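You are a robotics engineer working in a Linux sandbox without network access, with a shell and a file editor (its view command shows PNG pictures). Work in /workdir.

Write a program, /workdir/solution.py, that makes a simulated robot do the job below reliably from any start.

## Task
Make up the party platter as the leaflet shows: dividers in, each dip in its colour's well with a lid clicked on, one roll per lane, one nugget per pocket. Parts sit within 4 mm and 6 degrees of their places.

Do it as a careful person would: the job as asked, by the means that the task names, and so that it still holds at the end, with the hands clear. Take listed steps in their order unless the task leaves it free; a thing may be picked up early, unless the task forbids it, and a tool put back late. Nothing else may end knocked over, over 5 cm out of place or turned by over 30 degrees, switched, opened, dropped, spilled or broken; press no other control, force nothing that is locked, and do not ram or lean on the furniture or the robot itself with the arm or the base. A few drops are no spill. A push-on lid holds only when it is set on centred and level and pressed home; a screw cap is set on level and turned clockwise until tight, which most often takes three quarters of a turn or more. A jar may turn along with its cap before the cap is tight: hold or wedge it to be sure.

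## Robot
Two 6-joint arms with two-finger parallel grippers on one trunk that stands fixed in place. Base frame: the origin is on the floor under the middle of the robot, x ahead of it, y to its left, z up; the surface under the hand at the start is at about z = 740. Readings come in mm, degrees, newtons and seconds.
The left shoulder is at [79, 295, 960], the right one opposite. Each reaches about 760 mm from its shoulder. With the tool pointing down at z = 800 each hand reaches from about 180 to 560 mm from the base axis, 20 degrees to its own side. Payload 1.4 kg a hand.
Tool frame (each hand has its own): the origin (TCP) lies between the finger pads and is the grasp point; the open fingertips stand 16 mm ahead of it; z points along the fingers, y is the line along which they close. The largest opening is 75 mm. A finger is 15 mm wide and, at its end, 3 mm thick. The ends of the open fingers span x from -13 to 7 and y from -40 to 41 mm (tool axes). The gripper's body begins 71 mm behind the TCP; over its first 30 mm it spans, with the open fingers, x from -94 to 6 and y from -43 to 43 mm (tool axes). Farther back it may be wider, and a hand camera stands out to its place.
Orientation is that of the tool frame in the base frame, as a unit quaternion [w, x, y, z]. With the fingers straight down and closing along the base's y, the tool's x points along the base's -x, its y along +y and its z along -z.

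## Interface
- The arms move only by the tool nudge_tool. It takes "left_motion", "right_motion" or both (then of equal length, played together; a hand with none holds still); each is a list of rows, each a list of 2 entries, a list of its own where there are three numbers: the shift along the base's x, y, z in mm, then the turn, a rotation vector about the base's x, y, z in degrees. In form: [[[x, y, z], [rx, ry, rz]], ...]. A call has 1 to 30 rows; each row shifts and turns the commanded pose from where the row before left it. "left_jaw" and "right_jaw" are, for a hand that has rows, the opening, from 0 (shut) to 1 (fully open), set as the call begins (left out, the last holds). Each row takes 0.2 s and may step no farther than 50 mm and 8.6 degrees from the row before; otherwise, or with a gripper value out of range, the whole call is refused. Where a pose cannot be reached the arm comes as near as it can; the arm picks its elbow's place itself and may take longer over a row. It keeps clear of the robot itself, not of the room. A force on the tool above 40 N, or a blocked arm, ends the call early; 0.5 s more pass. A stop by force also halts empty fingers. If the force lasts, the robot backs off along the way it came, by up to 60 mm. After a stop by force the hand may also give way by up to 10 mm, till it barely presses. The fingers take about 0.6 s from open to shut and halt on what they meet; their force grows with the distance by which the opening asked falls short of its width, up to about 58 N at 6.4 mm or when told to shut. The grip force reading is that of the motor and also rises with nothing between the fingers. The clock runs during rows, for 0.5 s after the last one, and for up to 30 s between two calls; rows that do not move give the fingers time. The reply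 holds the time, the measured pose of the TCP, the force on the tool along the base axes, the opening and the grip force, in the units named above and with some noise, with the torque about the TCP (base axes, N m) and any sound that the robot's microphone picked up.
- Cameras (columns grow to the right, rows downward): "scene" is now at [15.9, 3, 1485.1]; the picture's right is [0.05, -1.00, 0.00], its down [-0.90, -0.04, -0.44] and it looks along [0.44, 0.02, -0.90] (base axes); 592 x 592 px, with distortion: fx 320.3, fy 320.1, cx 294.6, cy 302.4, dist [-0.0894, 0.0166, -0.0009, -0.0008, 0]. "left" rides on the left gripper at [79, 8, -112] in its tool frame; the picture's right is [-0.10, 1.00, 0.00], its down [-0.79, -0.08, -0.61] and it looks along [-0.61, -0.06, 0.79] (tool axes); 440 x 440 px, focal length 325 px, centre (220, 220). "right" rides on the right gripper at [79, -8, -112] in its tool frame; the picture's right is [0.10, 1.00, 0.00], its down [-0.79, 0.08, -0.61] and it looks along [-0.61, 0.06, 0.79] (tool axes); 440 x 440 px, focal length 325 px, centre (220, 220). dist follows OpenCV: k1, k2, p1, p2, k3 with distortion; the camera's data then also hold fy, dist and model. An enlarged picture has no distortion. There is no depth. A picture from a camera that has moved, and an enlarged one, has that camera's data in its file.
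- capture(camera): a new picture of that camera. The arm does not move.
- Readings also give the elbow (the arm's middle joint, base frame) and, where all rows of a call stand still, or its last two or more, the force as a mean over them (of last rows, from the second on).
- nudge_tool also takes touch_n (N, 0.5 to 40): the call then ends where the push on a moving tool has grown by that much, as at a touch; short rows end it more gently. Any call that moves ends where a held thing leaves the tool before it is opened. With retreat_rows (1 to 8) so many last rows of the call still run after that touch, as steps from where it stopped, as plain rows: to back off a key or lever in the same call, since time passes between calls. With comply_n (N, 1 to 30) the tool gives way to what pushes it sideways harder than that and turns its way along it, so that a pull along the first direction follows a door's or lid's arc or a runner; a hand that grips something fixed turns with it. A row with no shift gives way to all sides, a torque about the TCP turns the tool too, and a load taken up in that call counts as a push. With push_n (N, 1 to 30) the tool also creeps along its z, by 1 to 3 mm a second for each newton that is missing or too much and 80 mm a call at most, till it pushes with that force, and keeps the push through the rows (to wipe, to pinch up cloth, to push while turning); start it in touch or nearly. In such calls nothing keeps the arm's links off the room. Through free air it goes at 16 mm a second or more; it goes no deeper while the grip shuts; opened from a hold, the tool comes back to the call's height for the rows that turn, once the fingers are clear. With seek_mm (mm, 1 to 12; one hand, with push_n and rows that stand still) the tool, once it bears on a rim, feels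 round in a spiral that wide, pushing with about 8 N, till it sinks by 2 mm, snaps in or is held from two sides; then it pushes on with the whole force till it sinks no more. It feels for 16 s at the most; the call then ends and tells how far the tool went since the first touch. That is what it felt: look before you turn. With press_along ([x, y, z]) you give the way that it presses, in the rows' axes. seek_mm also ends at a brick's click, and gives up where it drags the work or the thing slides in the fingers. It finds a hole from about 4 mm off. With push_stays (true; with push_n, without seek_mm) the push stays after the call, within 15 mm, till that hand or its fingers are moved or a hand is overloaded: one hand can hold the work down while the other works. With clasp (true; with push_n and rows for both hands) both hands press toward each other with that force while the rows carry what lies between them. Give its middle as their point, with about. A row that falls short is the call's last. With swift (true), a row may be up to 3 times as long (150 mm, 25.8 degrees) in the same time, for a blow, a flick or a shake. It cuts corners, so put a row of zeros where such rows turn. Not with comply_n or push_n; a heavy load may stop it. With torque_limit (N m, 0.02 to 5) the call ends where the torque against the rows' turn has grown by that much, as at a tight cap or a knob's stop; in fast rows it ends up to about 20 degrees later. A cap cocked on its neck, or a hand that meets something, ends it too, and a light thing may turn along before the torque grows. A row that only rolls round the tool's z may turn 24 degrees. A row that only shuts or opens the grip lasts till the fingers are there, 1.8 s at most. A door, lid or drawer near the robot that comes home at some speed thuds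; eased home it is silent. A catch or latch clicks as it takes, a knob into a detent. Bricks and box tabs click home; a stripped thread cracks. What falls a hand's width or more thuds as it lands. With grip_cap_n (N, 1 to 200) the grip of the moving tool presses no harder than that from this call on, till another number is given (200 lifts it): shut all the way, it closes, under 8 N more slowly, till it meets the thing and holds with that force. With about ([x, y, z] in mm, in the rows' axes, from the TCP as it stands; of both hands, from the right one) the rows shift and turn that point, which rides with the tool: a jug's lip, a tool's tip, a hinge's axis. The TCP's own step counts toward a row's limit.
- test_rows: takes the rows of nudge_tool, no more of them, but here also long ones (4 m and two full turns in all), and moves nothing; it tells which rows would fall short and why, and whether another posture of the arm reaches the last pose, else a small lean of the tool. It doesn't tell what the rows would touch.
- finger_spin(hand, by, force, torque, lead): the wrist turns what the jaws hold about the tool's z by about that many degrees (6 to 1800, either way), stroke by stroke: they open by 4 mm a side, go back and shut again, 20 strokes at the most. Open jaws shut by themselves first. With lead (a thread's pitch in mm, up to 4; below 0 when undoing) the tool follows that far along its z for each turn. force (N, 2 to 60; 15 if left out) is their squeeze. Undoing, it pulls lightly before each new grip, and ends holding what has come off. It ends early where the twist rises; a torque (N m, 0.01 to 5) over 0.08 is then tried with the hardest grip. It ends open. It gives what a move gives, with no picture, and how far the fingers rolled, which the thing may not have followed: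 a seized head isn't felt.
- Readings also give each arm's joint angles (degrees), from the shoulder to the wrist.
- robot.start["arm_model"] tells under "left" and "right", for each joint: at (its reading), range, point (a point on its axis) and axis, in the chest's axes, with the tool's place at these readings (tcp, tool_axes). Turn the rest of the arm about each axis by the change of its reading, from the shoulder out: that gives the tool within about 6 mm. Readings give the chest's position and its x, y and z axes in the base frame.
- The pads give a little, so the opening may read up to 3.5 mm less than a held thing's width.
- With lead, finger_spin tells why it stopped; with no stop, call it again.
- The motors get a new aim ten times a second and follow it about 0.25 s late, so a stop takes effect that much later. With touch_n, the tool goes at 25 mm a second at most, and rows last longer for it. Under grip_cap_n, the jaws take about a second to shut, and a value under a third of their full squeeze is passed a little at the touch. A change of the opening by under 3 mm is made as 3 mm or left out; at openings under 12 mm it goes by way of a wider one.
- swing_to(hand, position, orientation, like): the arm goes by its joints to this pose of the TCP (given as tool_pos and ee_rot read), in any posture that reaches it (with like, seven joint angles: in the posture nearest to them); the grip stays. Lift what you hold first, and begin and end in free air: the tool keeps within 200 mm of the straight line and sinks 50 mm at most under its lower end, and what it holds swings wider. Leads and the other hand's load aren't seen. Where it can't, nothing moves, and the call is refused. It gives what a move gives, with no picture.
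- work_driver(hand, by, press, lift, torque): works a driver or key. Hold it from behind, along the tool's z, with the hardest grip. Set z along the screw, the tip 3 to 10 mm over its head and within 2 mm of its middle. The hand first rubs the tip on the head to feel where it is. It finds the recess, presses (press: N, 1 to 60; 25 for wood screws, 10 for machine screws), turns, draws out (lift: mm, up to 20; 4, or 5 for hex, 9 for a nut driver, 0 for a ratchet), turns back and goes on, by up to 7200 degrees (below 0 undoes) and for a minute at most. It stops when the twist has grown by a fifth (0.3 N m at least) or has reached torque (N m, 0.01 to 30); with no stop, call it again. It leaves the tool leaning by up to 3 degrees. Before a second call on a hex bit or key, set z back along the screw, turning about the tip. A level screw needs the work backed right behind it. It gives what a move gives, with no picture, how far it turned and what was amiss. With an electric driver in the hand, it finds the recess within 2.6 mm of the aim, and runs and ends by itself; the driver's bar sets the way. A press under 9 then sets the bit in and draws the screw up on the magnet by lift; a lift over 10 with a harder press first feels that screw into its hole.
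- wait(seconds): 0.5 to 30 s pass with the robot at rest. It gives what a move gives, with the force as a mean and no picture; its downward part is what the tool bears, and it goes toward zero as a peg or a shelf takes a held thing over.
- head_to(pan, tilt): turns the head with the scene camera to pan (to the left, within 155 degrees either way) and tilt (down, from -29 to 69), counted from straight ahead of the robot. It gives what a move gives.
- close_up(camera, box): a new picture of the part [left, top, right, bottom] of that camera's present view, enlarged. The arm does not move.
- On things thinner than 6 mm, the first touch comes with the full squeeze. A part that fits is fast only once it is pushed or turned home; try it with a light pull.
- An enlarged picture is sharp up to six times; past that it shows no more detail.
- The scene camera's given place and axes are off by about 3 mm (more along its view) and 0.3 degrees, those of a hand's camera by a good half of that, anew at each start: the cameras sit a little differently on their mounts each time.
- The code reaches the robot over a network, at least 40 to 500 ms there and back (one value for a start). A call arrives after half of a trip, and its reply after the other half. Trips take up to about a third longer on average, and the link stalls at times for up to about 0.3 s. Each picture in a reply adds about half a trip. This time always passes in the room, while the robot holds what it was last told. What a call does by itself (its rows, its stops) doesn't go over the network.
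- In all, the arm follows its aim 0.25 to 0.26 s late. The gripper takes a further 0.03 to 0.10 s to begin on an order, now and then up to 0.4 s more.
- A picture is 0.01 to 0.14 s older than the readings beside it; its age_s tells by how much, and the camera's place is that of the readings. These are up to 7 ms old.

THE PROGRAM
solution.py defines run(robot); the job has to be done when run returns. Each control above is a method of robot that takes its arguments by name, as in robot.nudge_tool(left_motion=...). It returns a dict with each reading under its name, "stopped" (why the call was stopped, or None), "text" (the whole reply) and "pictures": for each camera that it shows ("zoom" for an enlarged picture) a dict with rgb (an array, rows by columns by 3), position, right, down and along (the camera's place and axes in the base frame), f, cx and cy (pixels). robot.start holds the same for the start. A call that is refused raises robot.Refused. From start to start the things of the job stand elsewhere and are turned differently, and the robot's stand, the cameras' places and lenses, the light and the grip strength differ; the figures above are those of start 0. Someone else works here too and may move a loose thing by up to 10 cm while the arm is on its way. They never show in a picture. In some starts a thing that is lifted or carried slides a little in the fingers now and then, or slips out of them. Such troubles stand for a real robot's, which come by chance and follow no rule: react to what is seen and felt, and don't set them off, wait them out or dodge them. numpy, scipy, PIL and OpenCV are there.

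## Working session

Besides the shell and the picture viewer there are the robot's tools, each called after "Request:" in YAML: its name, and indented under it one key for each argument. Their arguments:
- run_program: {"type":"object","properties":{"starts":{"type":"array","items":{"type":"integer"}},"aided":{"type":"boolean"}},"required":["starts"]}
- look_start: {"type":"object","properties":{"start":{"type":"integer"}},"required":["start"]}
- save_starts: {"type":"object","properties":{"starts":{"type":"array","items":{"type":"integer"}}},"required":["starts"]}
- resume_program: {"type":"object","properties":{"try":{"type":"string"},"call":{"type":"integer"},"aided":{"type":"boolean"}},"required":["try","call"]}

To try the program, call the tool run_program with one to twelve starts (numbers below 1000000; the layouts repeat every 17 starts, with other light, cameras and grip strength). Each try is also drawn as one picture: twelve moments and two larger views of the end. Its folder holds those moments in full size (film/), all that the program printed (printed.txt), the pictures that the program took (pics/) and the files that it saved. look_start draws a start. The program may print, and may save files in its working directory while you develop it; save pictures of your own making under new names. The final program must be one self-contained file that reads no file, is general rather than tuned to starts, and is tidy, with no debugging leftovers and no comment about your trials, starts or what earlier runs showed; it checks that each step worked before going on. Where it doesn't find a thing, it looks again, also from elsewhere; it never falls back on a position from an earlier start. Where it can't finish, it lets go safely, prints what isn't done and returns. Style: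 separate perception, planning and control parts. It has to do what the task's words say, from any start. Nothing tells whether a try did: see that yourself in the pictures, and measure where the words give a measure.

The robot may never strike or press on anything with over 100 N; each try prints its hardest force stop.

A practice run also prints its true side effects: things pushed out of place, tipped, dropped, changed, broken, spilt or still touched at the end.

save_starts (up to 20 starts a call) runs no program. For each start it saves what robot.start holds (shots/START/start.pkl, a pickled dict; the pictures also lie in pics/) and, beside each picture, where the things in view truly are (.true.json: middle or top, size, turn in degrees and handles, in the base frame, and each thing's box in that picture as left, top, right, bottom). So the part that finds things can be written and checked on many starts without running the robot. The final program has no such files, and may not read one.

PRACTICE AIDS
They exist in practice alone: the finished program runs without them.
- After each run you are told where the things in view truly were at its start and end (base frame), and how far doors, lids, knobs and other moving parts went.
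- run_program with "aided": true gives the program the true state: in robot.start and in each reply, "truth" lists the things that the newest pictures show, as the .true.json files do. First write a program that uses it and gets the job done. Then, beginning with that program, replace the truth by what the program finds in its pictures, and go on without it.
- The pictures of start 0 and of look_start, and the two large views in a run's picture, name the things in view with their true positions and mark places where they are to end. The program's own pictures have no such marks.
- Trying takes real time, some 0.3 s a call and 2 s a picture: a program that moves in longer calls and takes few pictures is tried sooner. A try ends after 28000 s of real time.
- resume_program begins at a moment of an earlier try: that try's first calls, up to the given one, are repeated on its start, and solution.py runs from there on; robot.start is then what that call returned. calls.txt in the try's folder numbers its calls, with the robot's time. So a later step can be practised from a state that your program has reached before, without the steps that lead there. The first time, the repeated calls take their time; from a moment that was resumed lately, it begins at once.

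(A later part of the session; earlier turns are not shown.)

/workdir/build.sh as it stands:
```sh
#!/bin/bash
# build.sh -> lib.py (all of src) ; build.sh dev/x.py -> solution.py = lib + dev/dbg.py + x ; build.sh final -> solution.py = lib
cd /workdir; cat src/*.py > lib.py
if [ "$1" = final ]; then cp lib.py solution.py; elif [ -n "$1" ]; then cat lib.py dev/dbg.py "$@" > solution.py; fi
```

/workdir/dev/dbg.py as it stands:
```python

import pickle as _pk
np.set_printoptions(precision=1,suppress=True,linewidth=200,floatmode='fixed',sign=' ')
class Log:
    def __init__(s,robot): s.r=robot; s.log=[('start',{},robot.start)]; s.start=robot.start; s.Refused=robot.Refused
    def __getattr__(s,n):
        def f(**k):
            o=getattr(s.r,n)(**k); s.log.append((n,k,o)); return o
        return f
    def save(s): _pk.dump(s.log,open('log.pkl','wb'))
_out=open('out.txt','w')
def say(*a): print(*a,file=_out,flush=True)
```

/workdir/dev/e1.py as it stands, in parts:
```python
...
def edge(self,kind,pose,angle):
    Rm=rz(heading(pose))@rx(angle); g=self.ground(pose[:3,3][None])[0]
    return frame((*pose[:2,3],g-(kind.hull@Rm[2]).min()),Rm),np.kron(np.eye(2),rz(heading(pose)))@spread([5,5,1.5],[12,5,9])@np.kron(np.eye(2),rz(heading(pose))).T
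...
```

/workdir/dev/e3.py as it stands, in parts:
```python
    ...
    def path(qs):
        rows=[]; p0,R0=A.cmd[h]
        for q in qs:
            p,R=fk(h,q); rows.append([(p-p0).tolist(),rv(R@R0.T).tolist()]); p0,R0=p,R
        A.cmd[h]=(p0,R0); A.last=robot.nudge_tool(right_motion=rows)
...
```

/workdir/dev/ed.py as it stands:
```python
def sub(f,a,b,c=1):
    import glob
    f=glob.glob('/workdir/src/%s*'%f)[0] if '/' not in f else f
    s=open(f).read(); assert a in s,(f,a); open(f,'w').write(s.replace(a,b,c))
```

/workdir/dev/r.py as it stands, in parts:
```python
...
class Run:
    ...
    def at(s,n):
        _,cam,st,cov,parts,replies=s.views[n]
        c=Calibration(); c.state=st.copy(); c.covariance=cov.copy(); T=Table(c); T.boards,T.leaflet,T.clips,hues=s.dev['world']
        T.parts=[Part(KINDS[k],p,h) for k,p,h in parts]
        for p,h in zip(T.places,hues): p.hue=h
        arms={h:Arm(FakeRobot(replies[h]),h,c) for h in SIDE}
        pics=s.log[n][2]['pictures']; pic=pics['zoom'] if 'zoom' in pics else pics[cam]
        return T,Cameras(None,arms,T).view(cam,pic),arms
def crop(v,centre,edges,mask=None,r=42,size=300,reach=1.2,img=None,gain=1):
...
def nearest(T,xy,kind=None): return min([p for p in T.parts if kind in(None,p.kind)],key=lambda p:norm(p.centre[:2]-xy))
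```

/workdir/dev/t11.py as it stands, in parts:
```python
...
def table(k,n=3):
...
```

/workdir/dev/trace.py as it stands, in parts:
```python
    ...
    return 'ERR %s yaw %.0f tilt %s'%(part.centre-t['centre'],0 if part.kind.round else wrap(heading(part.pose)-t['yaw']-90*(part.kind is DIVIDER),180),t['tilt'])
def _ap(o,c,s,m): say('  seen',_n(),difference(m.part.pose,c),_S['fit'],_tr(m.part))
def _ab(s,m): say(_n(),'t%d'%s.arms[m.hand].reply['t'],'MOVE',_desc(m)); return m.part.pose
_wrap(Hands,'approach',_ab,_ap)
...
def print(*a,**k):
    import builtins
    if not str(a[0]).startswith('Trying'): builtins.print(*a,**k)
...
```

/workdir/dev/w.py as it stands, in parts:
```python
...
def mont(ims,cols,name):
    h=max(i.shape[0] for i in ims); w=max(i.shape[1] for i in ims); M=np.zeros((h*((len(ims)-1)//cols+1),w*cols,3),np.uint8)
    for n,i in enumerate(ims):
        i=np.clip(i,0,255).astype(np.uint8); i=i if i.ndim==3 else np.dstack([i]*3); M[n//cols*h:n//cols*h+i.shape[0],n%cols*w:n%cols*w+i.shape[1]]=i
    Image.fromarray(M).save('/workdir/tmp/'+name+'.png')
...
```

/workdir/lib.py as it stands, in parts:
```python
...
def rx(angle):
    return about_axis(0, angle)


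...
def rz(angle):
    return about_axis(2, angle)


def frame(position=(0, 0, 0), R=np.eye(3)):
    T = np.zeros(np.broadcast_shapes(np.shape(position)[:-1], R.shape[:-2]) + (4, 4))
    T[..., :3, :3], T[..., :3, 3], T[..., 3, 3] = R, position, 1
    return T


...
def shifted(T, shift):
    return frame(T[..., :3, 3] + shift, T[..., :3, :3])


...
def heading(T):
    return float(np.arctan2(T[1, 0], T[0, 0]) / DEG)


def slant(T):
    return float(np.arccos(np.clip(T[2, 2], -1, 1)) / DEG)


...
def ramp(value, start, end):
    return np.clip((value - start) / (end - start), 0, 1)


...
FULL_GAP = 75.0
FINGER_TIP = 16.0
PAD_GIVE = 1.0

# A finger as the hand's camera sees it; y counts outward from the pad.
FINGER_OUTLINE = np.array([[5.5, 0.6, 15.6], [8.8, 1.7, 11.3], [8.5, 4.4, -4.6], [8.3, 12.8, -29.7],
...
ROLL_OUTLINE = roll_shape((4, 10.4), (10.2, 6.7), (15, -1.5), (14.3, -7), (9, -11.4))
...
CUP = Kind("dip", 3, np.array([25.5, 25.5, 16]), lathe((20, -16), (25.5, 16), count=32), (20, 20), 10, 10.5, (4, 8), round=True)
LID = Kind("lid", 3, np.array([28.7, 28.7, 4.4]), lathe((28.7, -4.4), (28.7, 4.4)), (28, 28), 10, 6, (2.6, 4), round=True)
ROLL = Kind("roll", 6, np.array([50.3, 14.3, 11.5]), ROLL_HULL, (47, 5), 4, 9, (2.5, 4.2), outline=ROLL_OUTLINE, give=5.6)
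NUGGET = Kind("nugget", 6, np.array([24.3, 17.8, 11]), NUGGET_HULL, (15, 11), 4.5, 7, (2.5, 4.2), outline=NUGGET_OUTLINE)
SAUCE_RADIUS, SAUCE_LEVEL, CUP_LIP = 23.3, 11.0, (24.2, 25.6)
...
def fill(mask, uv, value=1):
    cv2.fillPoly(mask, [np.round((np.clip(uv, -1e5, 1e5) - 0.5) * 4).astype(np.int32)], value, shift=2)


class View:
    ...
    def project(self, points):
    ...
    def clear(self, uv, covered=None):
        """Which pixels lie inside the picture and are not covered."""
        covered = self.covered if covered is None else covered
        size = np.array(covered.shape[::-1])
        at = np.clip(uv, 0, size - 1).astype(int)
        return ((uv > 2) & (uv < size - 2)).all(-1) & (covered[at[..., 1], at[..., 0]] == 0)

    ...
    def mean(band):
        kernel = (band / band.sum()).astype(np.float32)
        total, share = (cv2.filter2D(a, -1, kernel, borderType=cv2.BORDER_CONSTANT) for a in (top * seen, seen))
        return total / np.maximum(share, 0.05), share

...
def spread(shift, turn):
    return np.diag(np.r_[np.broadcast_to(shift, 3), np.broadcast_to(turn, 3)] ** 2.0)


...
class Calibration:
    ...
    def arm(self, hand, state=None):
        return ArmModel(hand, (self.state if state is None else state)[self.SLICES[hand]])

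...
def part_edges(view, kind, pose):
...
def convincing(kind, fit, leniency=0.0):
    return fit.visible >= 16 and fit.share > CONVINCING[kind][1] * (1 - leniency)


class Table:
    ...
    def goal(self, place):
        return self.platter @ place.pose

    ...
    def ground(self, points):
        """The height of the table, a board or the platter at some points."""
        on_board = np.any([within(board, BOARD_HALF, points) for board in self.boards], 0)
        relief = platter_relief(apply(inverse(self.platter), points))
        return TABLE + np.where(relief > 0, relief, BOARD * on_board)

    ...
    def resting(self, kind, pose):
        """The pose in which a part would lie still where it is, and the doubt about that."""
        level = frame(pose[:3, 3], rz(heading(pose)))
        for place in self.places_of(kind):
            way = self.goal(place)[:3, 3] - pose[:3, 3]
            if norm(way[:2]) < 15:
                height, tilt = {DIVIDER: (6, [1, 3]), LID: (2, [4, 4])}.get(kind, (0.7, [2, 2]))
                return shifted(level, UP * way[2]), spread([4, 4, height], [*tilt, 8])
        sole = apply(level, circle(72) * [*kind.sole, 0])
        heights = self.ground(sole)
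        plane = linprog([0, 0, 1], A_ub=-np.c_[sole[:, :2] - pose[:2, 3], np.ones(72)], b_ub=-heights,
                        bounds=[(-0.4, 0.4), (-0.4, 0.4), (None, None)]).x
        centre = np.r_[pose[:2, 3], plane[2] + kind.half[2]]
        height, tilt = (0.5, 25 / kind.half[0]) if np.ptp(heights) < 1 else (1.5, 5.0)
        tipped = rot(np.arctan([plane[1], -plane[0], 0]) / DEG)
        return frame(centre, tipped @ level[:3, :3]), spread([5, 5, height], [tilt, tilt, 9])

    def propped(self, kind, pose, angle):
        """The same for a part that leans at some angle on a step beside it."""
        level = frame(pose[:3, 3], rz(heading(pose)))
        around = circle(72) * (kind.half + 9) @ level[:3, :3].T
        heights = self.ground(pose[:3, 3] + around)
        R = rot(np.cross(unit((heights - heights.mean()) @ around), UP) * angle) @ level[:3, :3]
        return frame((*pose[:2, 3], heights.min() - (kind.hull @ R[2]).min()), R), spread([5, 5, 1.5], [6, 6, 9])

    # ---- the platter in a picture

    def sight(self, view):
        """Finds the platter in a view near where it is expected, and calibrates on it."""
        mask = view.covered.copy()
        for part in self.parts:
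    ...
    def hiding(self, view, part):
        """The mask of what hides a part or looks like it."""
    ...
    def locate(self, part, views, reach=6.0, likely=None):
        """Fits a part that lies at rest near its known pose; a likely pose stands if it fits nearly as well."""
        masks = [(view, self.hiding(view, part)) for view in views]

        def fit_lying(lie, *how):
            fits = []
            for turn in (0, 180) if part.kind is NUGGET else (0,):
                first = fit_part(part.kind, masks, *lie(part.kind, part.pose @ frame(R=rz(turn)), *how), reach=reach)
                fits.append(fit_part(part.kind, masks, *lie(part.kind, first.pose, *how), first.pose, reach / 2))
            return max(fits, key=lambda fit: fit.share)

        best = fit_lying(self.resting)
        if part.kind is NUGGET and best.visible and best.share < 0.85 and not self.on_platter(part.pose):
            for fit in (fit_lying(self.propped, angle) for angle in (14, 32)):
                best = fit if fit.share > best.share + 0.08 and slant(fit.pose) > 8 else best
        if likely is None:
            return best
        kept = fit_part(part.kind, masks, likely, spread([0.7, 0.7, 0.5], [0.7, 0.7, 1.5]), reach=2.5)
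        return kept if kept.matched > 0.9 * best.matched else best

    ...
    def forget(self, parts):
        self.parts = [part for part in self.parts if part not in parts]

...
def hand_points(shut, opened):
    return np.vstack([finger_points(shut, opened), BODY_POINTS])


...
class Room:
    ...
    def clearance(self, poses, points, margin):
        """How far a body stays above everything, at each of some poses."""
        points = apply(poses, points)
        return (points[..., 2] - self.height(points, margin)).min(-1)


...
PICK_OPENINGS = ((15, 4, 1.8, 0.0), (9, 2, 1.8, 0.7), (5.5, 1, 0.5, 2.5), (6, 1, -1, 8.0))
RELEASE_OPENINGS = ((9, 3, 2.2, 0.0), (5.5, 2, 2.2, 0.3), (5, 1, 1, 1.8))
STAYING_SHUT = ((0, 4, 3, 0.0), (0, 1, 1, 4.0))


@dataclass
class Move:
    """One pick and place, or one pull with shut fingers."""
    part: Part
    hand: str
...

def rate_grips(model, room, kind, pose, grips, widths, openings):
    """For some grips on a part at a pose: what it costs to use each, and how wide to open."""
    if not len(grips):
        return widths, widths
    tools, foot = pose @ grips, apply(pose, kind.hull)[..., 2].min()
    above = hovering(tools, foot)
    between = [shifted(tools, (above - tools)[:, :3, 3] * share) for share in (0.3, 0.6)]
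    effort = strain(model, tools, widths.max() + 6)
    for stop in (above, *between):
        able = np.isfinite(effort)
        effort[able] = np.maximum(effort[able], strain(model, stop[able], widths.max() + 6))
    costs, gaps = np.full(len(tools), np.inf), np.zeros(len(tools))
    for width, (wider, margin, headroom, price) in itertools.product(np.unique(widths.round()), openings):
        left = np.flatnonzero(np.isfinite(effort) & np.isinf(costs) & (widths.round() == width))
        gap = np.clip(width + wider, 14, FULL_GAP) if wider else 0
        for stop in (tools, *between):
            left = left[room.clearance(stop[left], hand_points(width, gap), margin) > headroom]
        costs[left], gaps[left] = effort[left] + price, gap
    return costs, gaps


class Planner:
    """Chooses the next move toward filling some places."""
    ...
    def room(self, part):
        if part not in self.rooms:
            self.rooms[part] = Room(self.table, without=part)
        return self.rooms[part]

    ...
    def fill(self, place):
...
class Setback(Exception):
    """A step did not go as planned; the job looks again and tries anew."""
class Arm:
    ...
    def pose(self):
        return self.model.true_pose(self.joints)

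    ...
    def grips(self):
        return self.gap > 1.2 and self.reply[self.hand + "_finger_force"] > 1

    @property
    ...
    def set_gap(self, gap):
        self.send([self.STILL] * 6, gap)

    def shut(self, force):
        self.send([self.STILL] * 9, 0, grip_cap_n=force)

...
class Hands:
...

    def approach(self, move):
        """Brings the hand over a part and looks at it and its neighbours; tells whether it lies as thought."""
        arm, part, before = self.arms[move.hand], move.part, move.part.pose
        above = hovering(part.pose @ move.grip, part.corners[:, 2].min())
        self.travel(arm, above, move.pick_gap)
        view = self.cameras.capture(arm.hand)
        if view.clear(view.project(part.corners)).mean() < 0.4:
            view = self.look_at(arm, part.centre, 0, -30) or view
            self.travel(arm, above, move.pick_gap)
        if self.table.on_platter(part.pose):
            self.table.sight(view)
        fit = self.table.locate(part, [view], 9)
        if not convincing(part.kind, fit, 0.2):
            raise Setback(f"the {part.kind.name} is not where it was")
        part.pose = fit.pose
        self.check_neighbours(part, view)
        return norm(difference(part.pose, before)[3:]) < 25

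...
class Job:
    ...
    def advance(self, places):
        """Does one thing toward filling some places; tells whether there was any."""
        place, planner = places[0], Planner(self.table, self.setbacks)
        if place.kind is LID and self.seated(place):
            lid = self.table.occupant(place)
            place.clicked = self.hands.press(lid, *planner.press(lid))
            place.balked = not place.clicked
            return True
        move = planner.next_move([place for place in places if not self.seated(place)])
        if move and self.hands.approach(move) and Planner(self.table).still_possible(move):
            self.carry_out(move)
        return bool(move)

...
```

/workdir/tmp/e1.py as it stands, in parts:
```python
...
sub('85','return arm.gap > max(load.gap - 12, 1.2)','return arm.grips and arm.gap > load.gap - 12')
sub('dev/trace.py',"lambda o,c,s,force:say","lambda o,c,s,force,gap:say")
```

```bash
cd /workdir; cat > tmp/p.py <<'E'
import sys; sys.path[:0]=['dev']
from ed import *
sub('60','''        return frame((*pose[:2, 3], heights.min() - (kind.hull @ R[2]).min()), R), spread([5, 5, 1.5], [6, 6, 9])
''','''        return frame((*pose[:2, 3], heights.min() - (kind.hull @ R[2]).min()), R), spread([5, 5, 1.5], [6, 6, 9])

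    def on_edge(self, kind, pose, angle):
        """The same for a part that has rolled onto its long edge."""
        R = rz(heading(pose)) @ rx(angle)
        return frame((*pose[:2, 3], self.ground(pose[:3, 3]) - (kind.hull @ R[2]).min()), R), spread([5, 5, 1.5], [8, 8, 9])
''')
sub('60','''            for fit in (fit_lying(self.propped, angle) for angle in (14, 32)):
                best = fit if fit.share > best.share + 0.08 and slant(fit.pose) > 8 else best
''','''            for lie, angle in ((self.propped, 14), (self.propped, 32), (self.on_edge, 60), (self.on_edge, -60)):
                fit = fit_lying(lie, angle)
                if fit.share > best.share + 0.08 and slant(fit.pose) > (8 if lie == self.propped else 45):
                    best = fit
''')
E
python3 tmp/p.py; ./build.sh; cat src/10_geo* | sed -n 1,137p; cd dev; cat > e2.py <<'E'
from r import *
R=Run('028_start39')
for n in (724,736,742,748,754,756):
    T,v,arms=R.at(n); p=nearest(T,np.array([191,276]),NUGGET)
    f=T.locate(p,[v],9); print(n,v.camera,'now',f.matched,f.visible,f.pose[:3,3].round(1),round(slant(f.pose)),round(heading(f.pose)))
p.pose=f.pose
T,v,arms=R.at(748); p=nearest(T,np.array([191,276]),NUGGET); p.pose=T.locate(p,[v],9).pose
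import time
for dx in (0,20,100,200,350,430):
  for yaw in (0,60,120,180,240,300):
    q=p.pose.copy(); p.pose=shifted(frame(q[:3,3],rz(yaw)@q[:3,:3]),[dx,0,0]); t=time.time()
    m=Planner(T).fill(T.places[-1]); 
    print(dx,yaw,m and (m.hand,round(m.cost,1),round(m.width),m.goal[:2,3].round(),'world slant %d'%(180-slant(p.pose@m.grip))),'%.1fs'%(time.time()-t)); p.pose=q
E
python3 e2.py
```

```text
"""Makes up the party platter: dividers, dips, lids, rolls and nuggets, in the leaflet's order.

Lengths are in mm and angles in degrees. A pose is a 4 x 4 matrix; a small change of a pose is six
numbers, a shift and a rotation vector along the base's axes, about the pose's own origin. Most
functions of a pose also take a stack of poses.
"""
import copy
import itertools
from contextlib import suppress
from dataclasses import dataclass, replace

import cv2
import numpy as np
from scipy.optimize import linprog

# ======================================================================================
# Geometry
# ======================================================================================

UP = np.array([0.0, 0.0, 1.0])
DEG = np.pi / 180


def rot(vector):
    return cv2.Rodrigues(np.asarray(vector, float) * DEG)[0]


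def rotvec(R):
    return cv2.Rodrigues(np.ascontiguousarray(R))[0].ravel() / DEG


def about_axis(axis, angle):
    angle = np.asarray(angle, float) * DEG
    i, j = (axis + 1) % 3, (axis + 2) % 3
    R = np.zeros(angle.shape + (3, 3))
    R[..., axis, axis] = 1
    R[..., i, i] = R[..., j, j] = np.cos(angle)
    R[..., j, i], R[..., i, j] = np.sin(angle), -np.sin(angle)
    return R


def rx(angle):
    return about_axis(0, angle)


def ry(angle):
    return about_axis(1, angle)


def rz(angle):
    return about_axis(2, angle)


def frame(position=(0, 0, 0), R=np.eye(3)):
    T = np.zeros(np.broadcast_shapes(np.shape(position)[:-1], R.shape[:-2]) + (4, 4))
    T[..., :3, :3], T[..., :3, 3], T[..., 3, 3] = R, position, 1
    return T


def inverse(T):
    return frame(-T[:3, :3].T @ T[:3, 3], T[:3, :3].T)


def apply(T, points):
    points = np.asarray(points, float) @ np.swapaxes(T[..., :3, :3], -1, -2)
    return points + (T[:3, 3] if T.ndim == 2 else T[..., None, :3, 3])


def shifted(T, shift):
    return frame(T[..., :3, 3] + shift, T[..., :3, :3])


def changed(T, change):
    return frame(T[:3, 3] + change[:3], rot(change[3:]) @ T[:3, :3])


def difference(A, B):
    """The change that takes pose B to pose A."""
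    return np.r_[A[:3, 3] - B[:3, 3], rotvec(A[:3, :3] @ B[:3, :3].T)]


def lever(arm):
    """Turns a change about one point into the same change about a point `arm` farther on."""
    A = np.eye(6)
    A[:3, 3:] = np.cross(np.eye(3), arm).T * DEG
    return A


def norm(v):
    return float(np.linalg.norm(v))


def unit(v):
    return v / np.maximum(np.linalg.norm(v, axis=-1, keepdims=True), 1e-9)


def wrap(angle, period=360.0):
    return (angle + period / 2) % period - period / 2


def heading(T):
    return float(np.arctan2(T[1, 0], T[0, 0]) / DEG)


def slant(T):
    return float(np.arccos(np.clip(T[2, 2], -1, 1)) / DEG)


def circle(count):
    a = np.arange(count) * 2 * np.pi / count
    return np.c_[np.cos(a), np.sin(a), 0 * a]


def box(low, high):
    return np.array(list(itertools.product(*zip(low, high))), float)


def block(half):
    return box(-np.asarray(half), half)


def combinations(*choices):
    """Every way to take one of each list, as one array for each list."""
    return np.array(list(itertools.product(*choices)), float).T


def surface(low, high, step):
    """Points on the faces of a box."""
    axes = [np.linspace(a, b, int((b - a) / step) + 2) for a, b in zip(low, high)]
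    points = combinations(*axes).T
    return points[((points == low) | (points == high)).any(1)]


def ramp(value, start, end):
    return np.clip((value - start) / (end - start), 0, 1)


724 left now 71 73 [ 190.3  290.4  759.0] 0 -80
736 left now 58 68 [ 192.9  278.2  764.7] 56 -77
742 left now 58 68 [ 192.6  278.9  764.6] 55 -77
748 left now 60 69 [ 192.3  277.7  764.8] 57 -73
754 left now 58 66 [ 194.3  277.9  764.8] 55 -78
756 left now 56 67 [ 193.0  278.3  764.6] 54 -78
0 0 None 1.3s
0 60 ('left', np.float64(10.4), 34, array([ 325.0,  300.0]), 'world slant 37') 1.8s
0 120 ('left', np.float64(10.1), 34, array([264.0, -30.0]), 'world slant 37') 1.1s
0 180 ('left', np.float64(9.1), 34, array([264.0, -30.0]), 'world slant 43') 0.8s
0 240 ('left', np.float64(10.3), 34, array([ 325.0,  300.0]), 'world slant 38') 1.1s
0 300 ('left', np.float64(10.7), 0, array([ 225.0,  325.0]), 'world slant 50') 1.2s
20 0 ('left', np.float64(26.0), 0, array([ 212.0,  333.0]), 'world slant 10') 1.0s
20 60 ('left', np.float64(10.4), 34, array([ 325.0,  300.0]), 'world slant 37') 2.0s
20 120 ('left', np.float64(9.2), 34, array([264.0, -30.0]), 'world slant 37') 1.3s
20 180 ('left', np.float64(8.8), 34, array([264.0, -30.0]), 'world slant 43') 1.0s
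20 240 ('left', np.float64(10.0), 35, array([264.0, -30.0]), 'world slant 51') 1.2s
20 300 ('left', np.float64(4.7), 0, array([ 253.0,  322.0]), 'world slant 46') 1.3s
100 0 ('left', np.float64(7.4), 0, array([ 317.0,  303.0]), 'world slant 0') 1.6s
100 60 ('left', np.float64(9.6), 34, array([264.0, -30.0]), 'world slant 37') 2.0s
100 120 ('left', np.float64(9.7), 34, array([264.0, -30.0]), 'world slant 37') 1.4s
100 180 ('left', np.float64(9.6), 34, array([264.0, -30.0]), 'world slant 37') 1.0s
100 240 ('left', np.float64(8.2), 34, array([264.0, -30.0]), 'world slant 43') 0.9s
100 300 ('left', np.float64(10.6), 34, array([ 325.0,  275.0]), 'world slant 38') 1.4s
200 0 ('left', np.float64(9.1), 34, array([264.0, -30.0]), 'world slant 37') 1.5s
200 60 ('right', np.float64(8.7), 34, array([264.0, -30.0]), 'world slant 37') 1.4s
200 120 ('left', np.float64(11.3), 49, array([264.0, -30.0]), 'world slant 27') 1.0s
200 180 ('left', np.float64(4.3), 0, array([ 367.0,  330.0]), 'world slant 32') 1.9s
200 240 ('left', np.float64(8.8), 34, array([264.0, -30.0]), 'world slant 43') 0.7s
200 300 ('left', np.float64(8.3), 34, array([264.0, -30.0]), 'world slant 43') 0.7s
350 0 ('left', np.float64(2.3), 36, array([264.0, -30.0]), 'world slant 57') 0.2s
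350 60 ('left', np.float64(8.0), 37, array([ 350.0,  300.0]), 'world slant 55') 1.9s
350 120 None 0.9s
350 180 ('left', np.float64(18.5), 0, array([ 537.0,  313.0]), 'world slant 46') 0.6s
350 240 ('left', np.float64(7.4), 35, array([ 350.0,  300.0]), 'world slant 57') 1.6s
350 300 ('left', np.float64(1.9), 36, array([264.0, -30.0]), 'world slant 57') 0.2s
430 0 ('left', np.float64(2.3), 36, array([264.0, -30.0]), 'world slant 57') 0.2s
430 60 ('left', np.float64(12.4), 0, array([ 569.0,  273.0]), 'world slant 63') 1.2s
430 120 None 0.7s
430 180 None 0.7s
430 240 ('left', np.float64(9.6), 35, array([ 375.0,  275.0]), 'world slant 61') 1.9s
430 300 ('left', np.float64(1.9), 36, array([264.0, -30.0]), 'world slant 57') 0.2s
```

```bash
cd /workdir; sed -n '/^#11[0-9].*MOVE/,/MOVE . lid/p' runs/028_start36/out.txt | cut -c1-190 | head -70
```

```text
#119 t255 MOVE r dip(197,-185)->(428,32) c0.3 y0 t0 l0 a0 g51/66/60
#123 look right [ 197.3 -185.4  763.7] True
  seen #124 [ -1.2   1.0  -0.4 -15.4   3.7   1.2] (55, 83) 
  down #132 8 miss [-0.2  1.0 -0.5  0.0 -0.0  0.0] 
  shut 49.9 13.0
  held #137 [  1.6   2.5   0.2 -16.6  -3.9  -1.9] ('dip', 95, 97) platter (150, 155) 
#137 SETBACK the right arm does not reach (55, 83)
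  held #139 [-0.7  0.1 -0.8 -0.1  0.0  0.0] ('dip', 97, 98) platter (150, 155) 
#144 survey [2, 3, 3, 6, 6]
#144 SETBACK the right arm does not reach (55, 83)
  held #146 [-0.5  0.2  1.5  0.4 -0.6  0.2] ('dip', 58, 74) platter (458, 459) 
#149 survey [2, 3, 3, 6, 6]
#149 SETBACK the right arm does not reach (55, 83)
  held #151 [-0.0  0.0 -0.1  0.0  0.1 -0.0] ('dip', 57, 75) platter (459, 459) 
#154 survey [2, 3, 3, 6, 6]
  held #156 [ 0.1  0.1  0.1  0.0  0.7 -0.1] ('dip', 70, 76) platter (459, 459) 
  down #164 8 miss [ 1.0  2.0  3.1  0.4 -0.2 -0.0] 
  put #167 (42, 43) [-232.9 -218.9    2.5] [ 319.6    0.3] 
#167 t358 MOVE r dip(196,-186)->(428,32) c0.7 y0 t0 l0 a0 g51/66/60
#171 look right [ 196.1 -186.4  764.5] True
  seen #172 [  0.5   0.4  -1.2 -16.2  -2.4   0.6] (48, 80) 
  down #180 8 miss [-0.2 -0.2 -0.4  0.1  0.0  0.0] 
  shut 49.6 8.6
  held #185 [  1.8   2.7   0.1 -15.6   1.7  -0.2] ('dip', 96, 106) platter (153, 157) 
#185 SETBACK the right arm does not reach (48, 80)
  held #187 [-0.6 -0.2 -0.4  0.0  0.0  0.2] ('dip', 96, 105) platter (153, 157) 
#192 survey [2, 3, 3, 6, 6]
#192 SETBACK the right arm does not reach (48, 80)
  held #194 [-0.6  0.2  1.0  1.5 -0.3  0.2] ('dip', 62, 71) platter (459, 459) 
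#197 survey [2, 3, 3, 6, 6]
#197 SETBACK the right arm does not reach (48, 80)
  held #199 [-0.0 -0.0  0.2 -0.1  0.0  0.0] ('dip', 63, 69) platter (458, 459) 
#202 survey [2, 3, 3, 6, 6]
  held #204 [-0.6  0.0  1.0  0.3  0.2  0.2] ('dip', 49, 53) platter (458, 459) 
  down #212 8 miss [ 0.4  1.0  2.0  0.3 -0.1  0.2] 
#215 SETBACK the dip is not where it was put (0, 1)
#219 survey [2, 3, 3, 6, 6]
#219 t464 MOVE r dip(197,-188)->(428,32) c0.4 y0 t-5 l0 a0 g51/66/60
  seen #221 [-2.0  0.9  0.1  2.7  2.1  0.1] (39, 39) 
  down #229 8 miss [-1.4 -0.5 -0.7 -0.3  0.4  0.0] 
  shut 49.6 13.9
  held #234 [-1.1 -0.4  0.4  0.8 -1.4  0.0] ('dip', 102, 105) platter (165, 167) 
  down #241 7 miss [ 0.1 -0.8 -0.4 -0.3  0.1 -0.1] 
  put #244 (96, 103) [-1.0  0.9  0.8] [ 1.5  1.4] 
#244 t521 MOVE r dip(516,-232)->(350,32) c0.1 y60 t0 l0 a0 g50/66/60
  seen #247 [-0.1  0.7  0.9  1.6  1.9  0.0] (78, 83) 
  down #255 8 miss [ 1.3  0.6  0.4 -0.0 -0.3  0.2] 
  shut 49.9 11.3
  held #259 [-0.3 -0.4  0.2 -1.4  0.9  0.0] ('dip', 121, 127) platter (191, 191) 
  down #266 7 miss [-0.3 -0.4 -0.1 -0.1  0.0  0.2] 
  put #269 (94, 120) [-0.7  0.1  0.9] [ 1.2  0.5] 
#269 t576 MOVE r dip(335,-190)->(272,32) c0.1 y60 t0 l0 a0 g50/66/60
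  seen #271 [-0.9  1.2  0.5  0.2 -3.2 -0.1] (106, 106) ERR [-0.1 -0.3  0.4] yaw 0 tilt 0
  down #279 8 miss [ 0.2  0.2 -0.6  0.1 -0.0 -0.0] 
  shut 49.6 8.2
  held #283 [ 0.6 -0.7 -1.0  0.2  1.1 -0.1] ('dip', 112, 124) platter (130, 132) ERR [ 0.6 -1.5  0.0] yaw 0 tilt 1
  down #291 8 miss [-0.0 -0.9  0.2 -0.2 -0.0 -0.0] 
  put #294 (117, 120) [-1.1 -0.3  1.1] [ 1.6  0.8] ERR [ 0.9 -2.5  1.1] yaw 0 tilt 0
#299 survey [2, 3, 3, 6, 6]
#299 t637 MOVE r lid(430,-277)->(428,32) c0.3 y-60 t0 l0 a0 g56/72/62
```

```bash
cd /workdir/dev; cat > e3.py <<'E'
from r import *
R=Run('028_start36'); ims=[]
for n in (121,123,171,215,221):
    n=min(k for k in R.views if k>=n); T,v,arms=R.at(n); p=nearest(T,np.array([197,-185]),CUP); m=T.hiding(v,p)
    ims.append(crop(v,p.centre,part_edges(v,CUP,p.pose),m,55,360)); cv2.putText(ims[-1],'%d %s'%(n,v.camera),(5,20),0,.6,(255,255,0),2)
    f=T.locate(p,[v],9); print(n,f.matched,f.visible,f.pose[:3,3],slant(f.pose),v.eye, v.clear(v.project(p.corners)).mean())
    ims.append(crop(v,p.centre,part_edges(v,CUP,f.pose),m,55,360))
mont(ims,4,'a')
E
python3 e3.py; cat ../src/40_views* | sed -n '130,259p'
```

```text
121 25 25 [ 195.6 -184.0  764.0] 0.437106384449541 [ 126.4 -189.2  946.3] 0.234375
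123 55 83 [ 196.0 -184.4  763.4] 16.680378671319744 [ 205.1 -197.4 1047.6] 1.0
171 48 80 [ 196.6 -186.1  763.3] 16.478838090556867 [ 205.6 -200.9 1047.2] 1.0
215 0 1 [ 197.1 -187.7  764.0] 0.0 [ 120.9 -104.9  930.2] 0.109375
221 39 39 [ 195.3 -187.8  764.2] 1.6635860538385665 [ 137.7 -192.8  953.6] 0.53125

    def mean(band):
        kernel = (band / band.sum()).astype(np.float32)
        total, share = (cv2.filter2D(a, -1, kernel, borderType=cv2.BORDER_CONSTANT) for a in (top * seen, seen))
        return total / np.maximum(share, 0.05), share

    scores = []
    for yaw in yaws:
        (bright, share), (dark, dark_share) = map(mean, bands(around @ rz(yaw)))
        scores.append((bright - dark) * ramp(np.minimum(share, dark_share + 0.2), 0.4, 0.9) ** 0.5)
    score, turn, found = np.max(scores, 0), np.argmax(scores, 0), []
    for _ in range(count):
        at = np.unravel_index(score.argmax(), score.shape)
        found.append((float(score[at]), frame(grid[at], rz(yaws[turn[at]]))))
        score[np.linalg.norm(grid - grid[at], axis=-1) < apart] = -1
    return found


@dataclass
class Edges:
    """Points of a model at which a layer of the picture falls off, or shows a bright stripe."""
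    points: np.ndarray
    outward: np.ndarray        # across the edge, at right angles to the line of sight
    layer: object
    least: float               # the weakest step that counts
    half_width: float = 0.0    # of a stripe, in pixels
    weight: float = 1.0
    farther: float = 1.0       # how many times farther than others they are looked for
    sure: bool = True          # whether they show against any background
    swells: bool = True        # whether they move out when the outline seems wider


def across(view, points, tangents, outward):
    m = unit(np.cross(tangents, points - view.eye))
    return m * np.sign((m * outward).sum(-1, keepdims=True))


def silhouette(view, points, spacing):
    """Evenly spread points on the outline of a convex body, and the directions out of it."""
    uv = view.project(points).astype(np.float32)
    ring = points[cv2.convexHull(uv, returnPoints=False)[:, 0]]
    ring = np.vstack([ring, ring[:1]])
    run = np.r_[0, np.cumsum(np.linalg.norm(np.diff(view.project(ring), axis=0), axis=1))]
    step = spacing * view.scale(points.mean(0))

    def at(s):
        return np.column_stack([np.interp(s % run[-1], run, ring[:, k]) for k in range(3)])

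    s = np.linspace(0, run[-1], max(int(run[-1] / step), 8), endpoint=False)
    found = at(s)
    return found, across(view, found, at(s + step / 2) - at(s - step / 2), found - points.mean(0))


def find_edges(view, edges, reach, covered=None):
    """Looks across each edge. Gives its offset in mm, whether it is in view and whether it was found."""
    uv = view.project(edges.points)
    normal = unit(edges.outward @ view.pose[:3, :2])
    tangent = normal[:, ::-1] * [1, -1]
    pixels = ((view.project(edges.points + edges.outward) - uv) * normal).sum(1)
    span = max(reach * float(np.median(pixels)), 1.5)
    offsets = np.linspace(-span, span, min(2 * int(span * 3) + 1, 81))
    image = view.layer(edges.layer)

    def line(at):
        return sum(sample(image, uv[:, None] + normal[:, None] * at[..., None] + tangent[:, None] * k)
                   for k in (-1.5, 0, 1.5)) / 3

    def fall(at):
        at = np.broadcast_to(at, (len(uv), len(offsets)))
        return line(at - 0.8) - line(at + 0.8)

    width = np.reshape(edges.half_width, (-1, 1))
    step = np.minimum(fall(offsets + width), -fall(offsets - width)) if width.any() else fall(offsets)
    best = (step * (1 - 0.4 * (offsets / span) ** 2)).argmax(1)
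    inner = best.clip(1, len(offsets) - 2)
    a, b, c = (step[np.arange(len(uv)), inner + k] for k in (-1, 0, 1))
    offset = offsets[inner] + (offsets[1] - offsets[0]) * np.clip((a - c) / np.minimum(a - 2 * b + c, -1e-6) / 2, -1, 1)
    visible = view.clear(uv, covered) & (view.local(edges.points)[:, 2] > 20)
    found = visible & (best == inner) & (b > edges.least) & view.clear(uv + normal * offset[:, None], covered)
    return offset / np.maximum(pixels, 1e-3), visible, found


@dataclass
class Fit:
    pose: np.ndarray
    information: np.ndarray    # what the edges alone tell of the pose
    matched: int
    visible: int

    @property
    def share(self):
        return self.matched / max(self.visible, 1)


def fit_pose(edges_at, expected, doubt, reaches, noise, start=None, swell=1e-3):
    """Moves a model until its edges lie on those of the pictures.

    edges_at(pose) lists (view, edges, covered). doubt is the covariance of the expected pose,
    reaches tell how far to look in each round, noise is the scatter of one edge point, and swell
    is by how much the whole outline may be wider or narrower than the model's.
    """
    pose = expected if start is None else start
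    prior = np.diag(np.full(7, swell ** -2.0))
    prior[:6, :6] = np.linalg.inv(doubt)
    fit = Fit(pose, np.zeros((6, 6)), 0, 0)
    for reach in reaches:
        rows, offsets, weights, visible = [np.zeros((0, 7))], [np.zeros(0)], [np.zeros((0, 2))], 0
        for view, edges, covered in edges_at(pose):
            if len(edges.points):
                offset, shown, found = find_edges(view, edges, reach * edges.farther, covered)
                m = edges.outward[found]
                rows.append(np.c_[m, np.cross(edges.points[found] - pose[:3, 3], m) * DEG, np.full(len(m), edges.swells)])
                offsets.append(offset[found])
                weights.append(np.tile([edges.weight, edges.farther], (len(m), 1)))
                visible += int((shown if edges.sure else found).sum())
        J, offset, (weight, farther) = np.vstack(rows), np.concatenate(offsets), np.vstack(weights).T
        away, change = np.r_[difference(expected, pose), 0], np.zeros(7)
        for width in np.geomspace(max(reach, noise), max(reach / 5, noise), 6):
            w = weight / (1 + ((offset - J @ change) / (width * farther)) ** 2) ** 2 / noise ** 2
            information = J.T @ (J * w[:, None])
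            change = np.linalg.solve(information + prior, J.T @ (w * offset) + prior @ away)
        pose = changed(pose, change[:6])
        fit = Fit(pose, information[:6, :6], int((abs(offset - J @ change) < 1.5 * noise).sum()), visible)
    return fit


def spread(shift, turn):
    return np.diag(np.r_[np.broadcast_to(shift, 3), np.broadcast_to(turn, 3)] ** 2.0)
```

View /workdir/tmp/a.png

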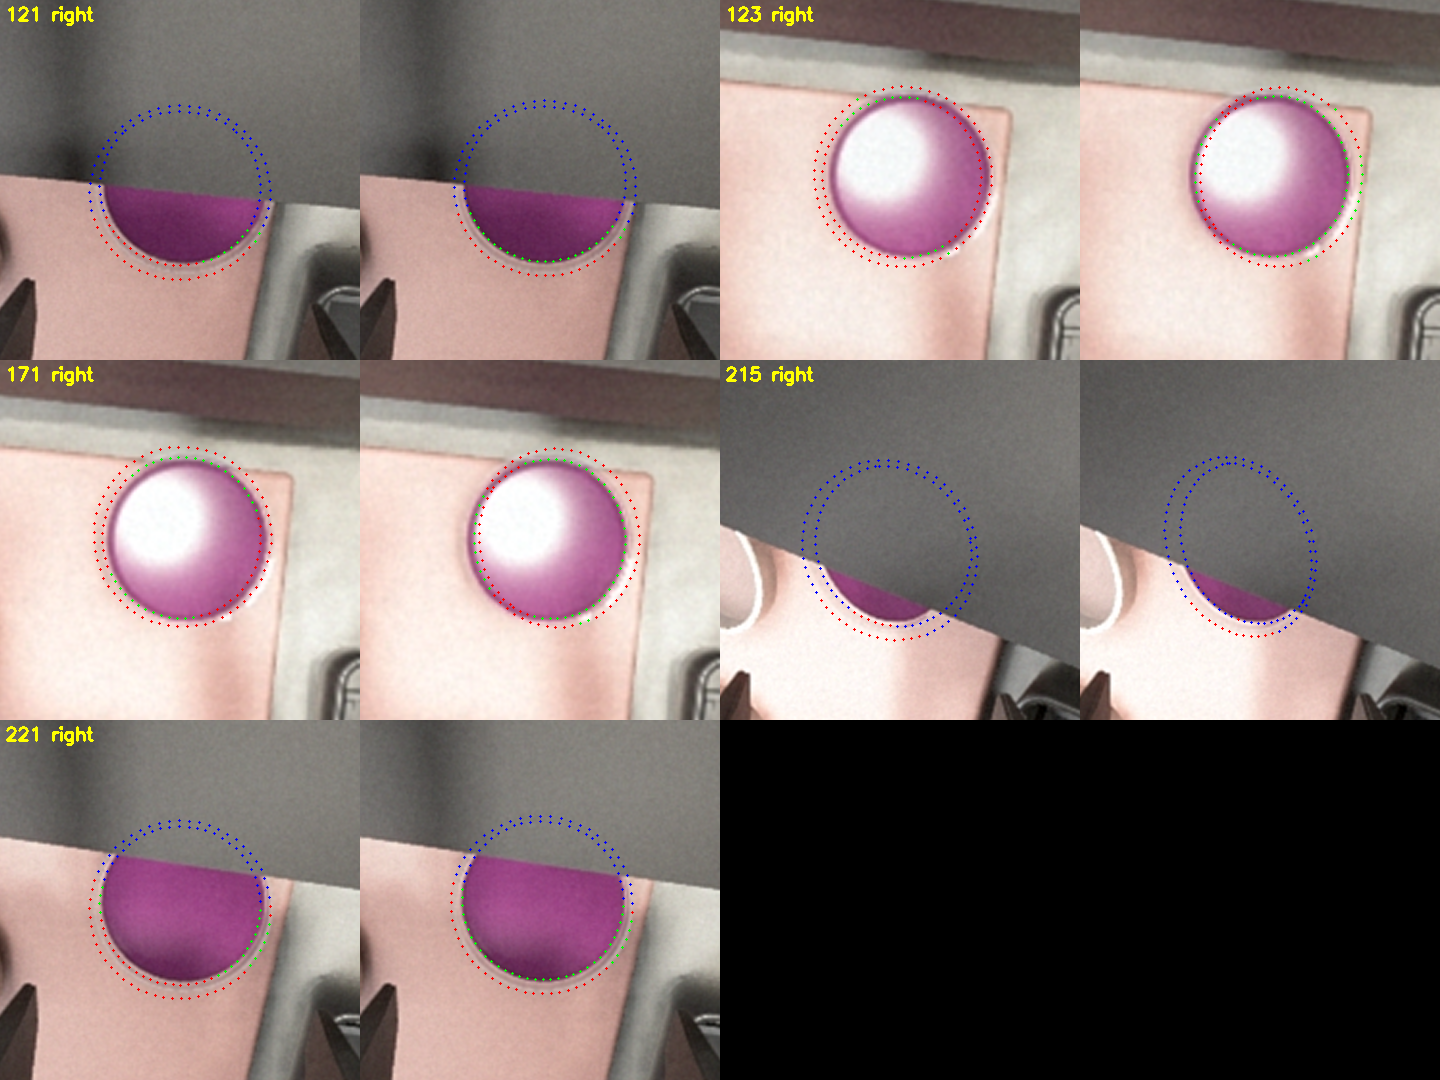

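```bash
cd /workdir; cat > tmp/p.py <<'E'
import sys; sys.path[:0]=['dev']
from ed import *
sub('60','''        height, tilt = (0.5, 25 / kind.half[0]) if np.ptp(heights) < 1 else (1.5, 5.0)
''','''        firm = self.ground((sole + pose[:3, 3]) / 2).min() > heights.max() - 1
        height, tilt = (0.5, 25 / kind.half[0]) if firm else (1.5, 5.0)
''')
# grips
sub('30','''ROLL_HULL, (47, 5), 4, 9, (2.5, 4.2), outline=ROLL_OUTLINE, give=5.6)''','''ROLL_HULL, (47, 5), 1.6, 9, (2.5, 4.2), outline=ROLL_OUTLINE, give=4.0)''')
sub('30','''NUGGET_HULL, (15, 11), 4.5, 7,''','''NUGGET_HULL, (15, 11), 6.5, 7,''')
sub('20','''PAD_GIVE = 1.0
''','''PAD_GIVE = 1.0
JAW_STEP = 3.0                 # the least by which the opening changes
''')
sub('75','''def rate_grips(''','''def opening(kind, width, wider):
    """The fingers shut step by step; on a soft part, a step is to end just after they have met it."""
    if kind.give:
        wider = JAW_STEP * round(wider / JAW_STEP) + 0.8
    return np.clip(width + wider, 14, FULL_GAP)


def rate_grips(''')
sub('75','''        gap = np.clip(width + wider, 14, FULL_GAP) if wider else 0
        for stop in (tools, *between):
            left = left[room.clearance(stop[left], hand_points(width, gap), margin) > headroom]
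        costs[left], gaps[left] = effort[left] + price, gap
''','''        points = hand_points(width, width + wider if wider else 0)
        for stop in (tools, *between):
            left = left[room.clearance(stop[left], points, margin) > headroom]
        costs[left], gaps[left] = effort[left] + price, widths[left] + wider
''')
E
grep -n "release_gap\|pick_gap\|OPENINGS" src/*
```

```text
src/75_moves.py:50:PICK_OPENINGS = ((15, 4, 1.8, 0.0), (9, 2, 1.8, 0.7), (5.5, 1, 0.5, 2.5), (6, 1, -1, 8.0))
src/75_moves.py:51:RELEASE_OPENINGS = ((9, 3, 2.2, 0.0), (5.5, 2, 2.2, 0.3), (5, 1, 1, 1.8))
src/75_moves.py:62:    pick_gap: float
src/75_moves.py:63:    release_gap: float
src/75_moves.py:121:                                     grips.tools[chosen], grips.widths[chosen], PICK_OPENINGS)
src/75_moves.py:131:            chosen, pick_costs, pick_gaps = self.picks(part, start, hand, tier)
src/75_moves.py:136:                costs, gaps = rate_grips(model, room, kind, end, tools, widths, RELEASE_OPENINGS)
src/75_moves.py:140:                    best = Move(part, hand, tools[k], widths[k], pick_gaps[able[k]], gaps[k], end, limit)
src/75_moves.py:215:        return np.isfinite(move.rate(self.models[move.hand], self.room(move.part), goal, RELEASE_OPENINGS)[0])
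src/75_moves.py:219:        openings = PICK_OPENINGS if move.width else STAYING_SHUT
src/75_moves.py:220:        cost, move.pick_gap = move.rate(self.models[move.hand], self.room(move.part), move.part.pose, openings)
src/85_handling.py:116:        self.travel(arm, above, move.pick_gap)
src/85_handling.py:120:            self.travel(arm, above, move.pick_gap)
src/85_handling.py:139:        if abs(arm.gap - move.pick_gap) > 2:
src/85_handling.py:140:            arm.set_gap(move.pick_gap)
src/85_handling.py:142:        if not arm.come_down(tool, way_out(tool), entry, tips, min((move.pick_gap - move.width) / 2 - 1, 2)):
src/85_handling.py:145:        self.clear_tips(arm, move.width - kind.give, move.width if leaning else move.pick_gap)
src/85_handling.py:151:            arm.set_gap(move.pick_gap)
src/85_handling.py:242:        self.let_go(arm, max(load.move.release_gap, arm.gap + 6))
src/85_handling.py:285:        self.let_go(arm, self.load.move.pick_gap)
```

```bash
cd /workdir; cat > tmp/p.py <<'E'
import sys; sys.path[:0]=['dev']
from ed import *
sub('60','''        height, tilt = (0.5, 25 / kind.half[0]) if np.ptp(heights) < 1 else (1.5, 5.0)
''','''        firm = self.ground((sole + pose[:3, 3]) / 2).min() > heights.max() - 1
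        height, tilt = (0.5, 25 / kind.half[0]) if firm else (1.5, 5.0)
''')
sub('30','''ROLL_HULL, (47, 5), 4, 9, (2.5, 4.2), outline=ROLL_OUTLINE, give=5.6)''','''ROLL_HULL, (47, 5), 1.6, 9, (2.5, 4.2), outline=ROLL_OUTLINE, give=4.0)''')
sub('30','''NUGGET_HULL, (15, 11), 4.5, 7,''','''NUGGET_HULL, (15, 11), 6.5, 7,''')
sub('20','''PAD_GIVE = 1.0
''','''PAD_GIVE = 1.0
JAW_STEP = 3.0                 # the least by which the opening changes
''')
sub('75','''STAYING_SHUT = ((0, 4, 3, 0.0), (0, 1, 1, 4.0))
''','''STAYING_SHUT = ((0, 4, 3, 0.0), (0, 1, 1, 4.0))


def pick_openings(kind):
    """The fingers shut step by step; on a soft part, a step is to end just after they have met it."""
    return [(JAW_STEP * round(wider / JAW_STEP) + 0.6 if kind.give else wider, *rest) for wider, *rest in PICK_OPENINGS]
''')
sub('75','''        gap = np.clip(width + wider, 14, FULL_GAP) if wider else 0
        for stop in (tools, *between):
            left = left[room.clearance(stop[left], hand_points(width, gap), margin) > headroom]
        costs[left], gaps[left] = effort[left] + price, gap
''','''        limits = (14, FULL_GAP) if wider else (0, 0)
        points = hand_points(width, np.clip(width + wider, *limits))
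        for stop in (tools, *between):
            left = left[room.clearance(stop[left], points, margin) > headroom]
        costs[left], gaps[left] = effort[left] + price, np.clip(widths[left] + wider, *limits)
''')
sub('75','grips.widths[chosen], PICK_OPENINGS)','grips.widths[chosen], pick_openings(part.kind))')
sub('75','openings = PICK_OPENINGS if move.width','openings = pick_openings(move.part.kind) if move.width')
sub('80','''        return self.gap > 1.2 and self.reply[self.hand + "_finger_force"] > 1
''','''        return self.gap > 1.2
''')
sub('80','''    def shut(self, force):''','''    def trim_gap(self, gap):
        """Sets the opening closely; a small change goes by way of a wider one."""
        if 0.7 < abs(self.gap - gap) < JAW_STEP + 0.5:
            self.set_gap(gap + 2.5 * JAW_STEP)
        if abs(self.gap - gap) > 0.7:
            self.set_gap(gap)

    def shut(self, force):''')
sub('85','''        if abs(arm.gap - move.pick_gap) > 2:
            arm.set_gap(move.pick_gap)
''','''        arm.trim_gap(move.pick_gap)
''')
sub('85','''        if not convincing(part.kind, fit, 0.2):
            raise Setback(f"the {part.kind.name} is not where it was")
''','''        if not convincing(part.kind, fit, leniency):
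            self.table.forget([part])
            raise Setback(f"the {part.kind.name} is not where it was")
''')
sub('85','def approach(self, move):','def approach(self, move, leniency):')
sub('90','self.hands.approach(move) and','self.hands.approach(move, 0.2 + 0.2 * ramp(self.setbacks, 2, 6)) and')
sub('dev/trace.py','def _ap(o,c,s,m):','def _ap(o,c,s,m,*a):')
sub('dev/trace.py','def _ab(s,m):','def _ab(s,m,*a):')
E
python3 tmp/p.py; ./build.sh; cd dev; python3 e3.py
```

```text
121 25 25 [ 195.6 -184.0  764.0] 0.02949772288691369 [ 126.4 -189.2  946.3] 0.234375
123 64 70 [ 196.3 -183.3  764.6] 0.1667391186375304 [ 205.1 -197.4 1047.6] 1.0
171 61 61 [ 196.4 -185.2  764.5] 0.18959458676207852 [ 205.6 -200.9 1047.2] 1.0
215 0 1 [ 197.1 -187.7  764.0] 0.0 [ 120.9 -104.9  930.2] 0.109375
221 40 40 [ 195.4 -187.9  764.0] 0.28333433612947284 [ 137.7 -192.8  953.6] 0.53125
```

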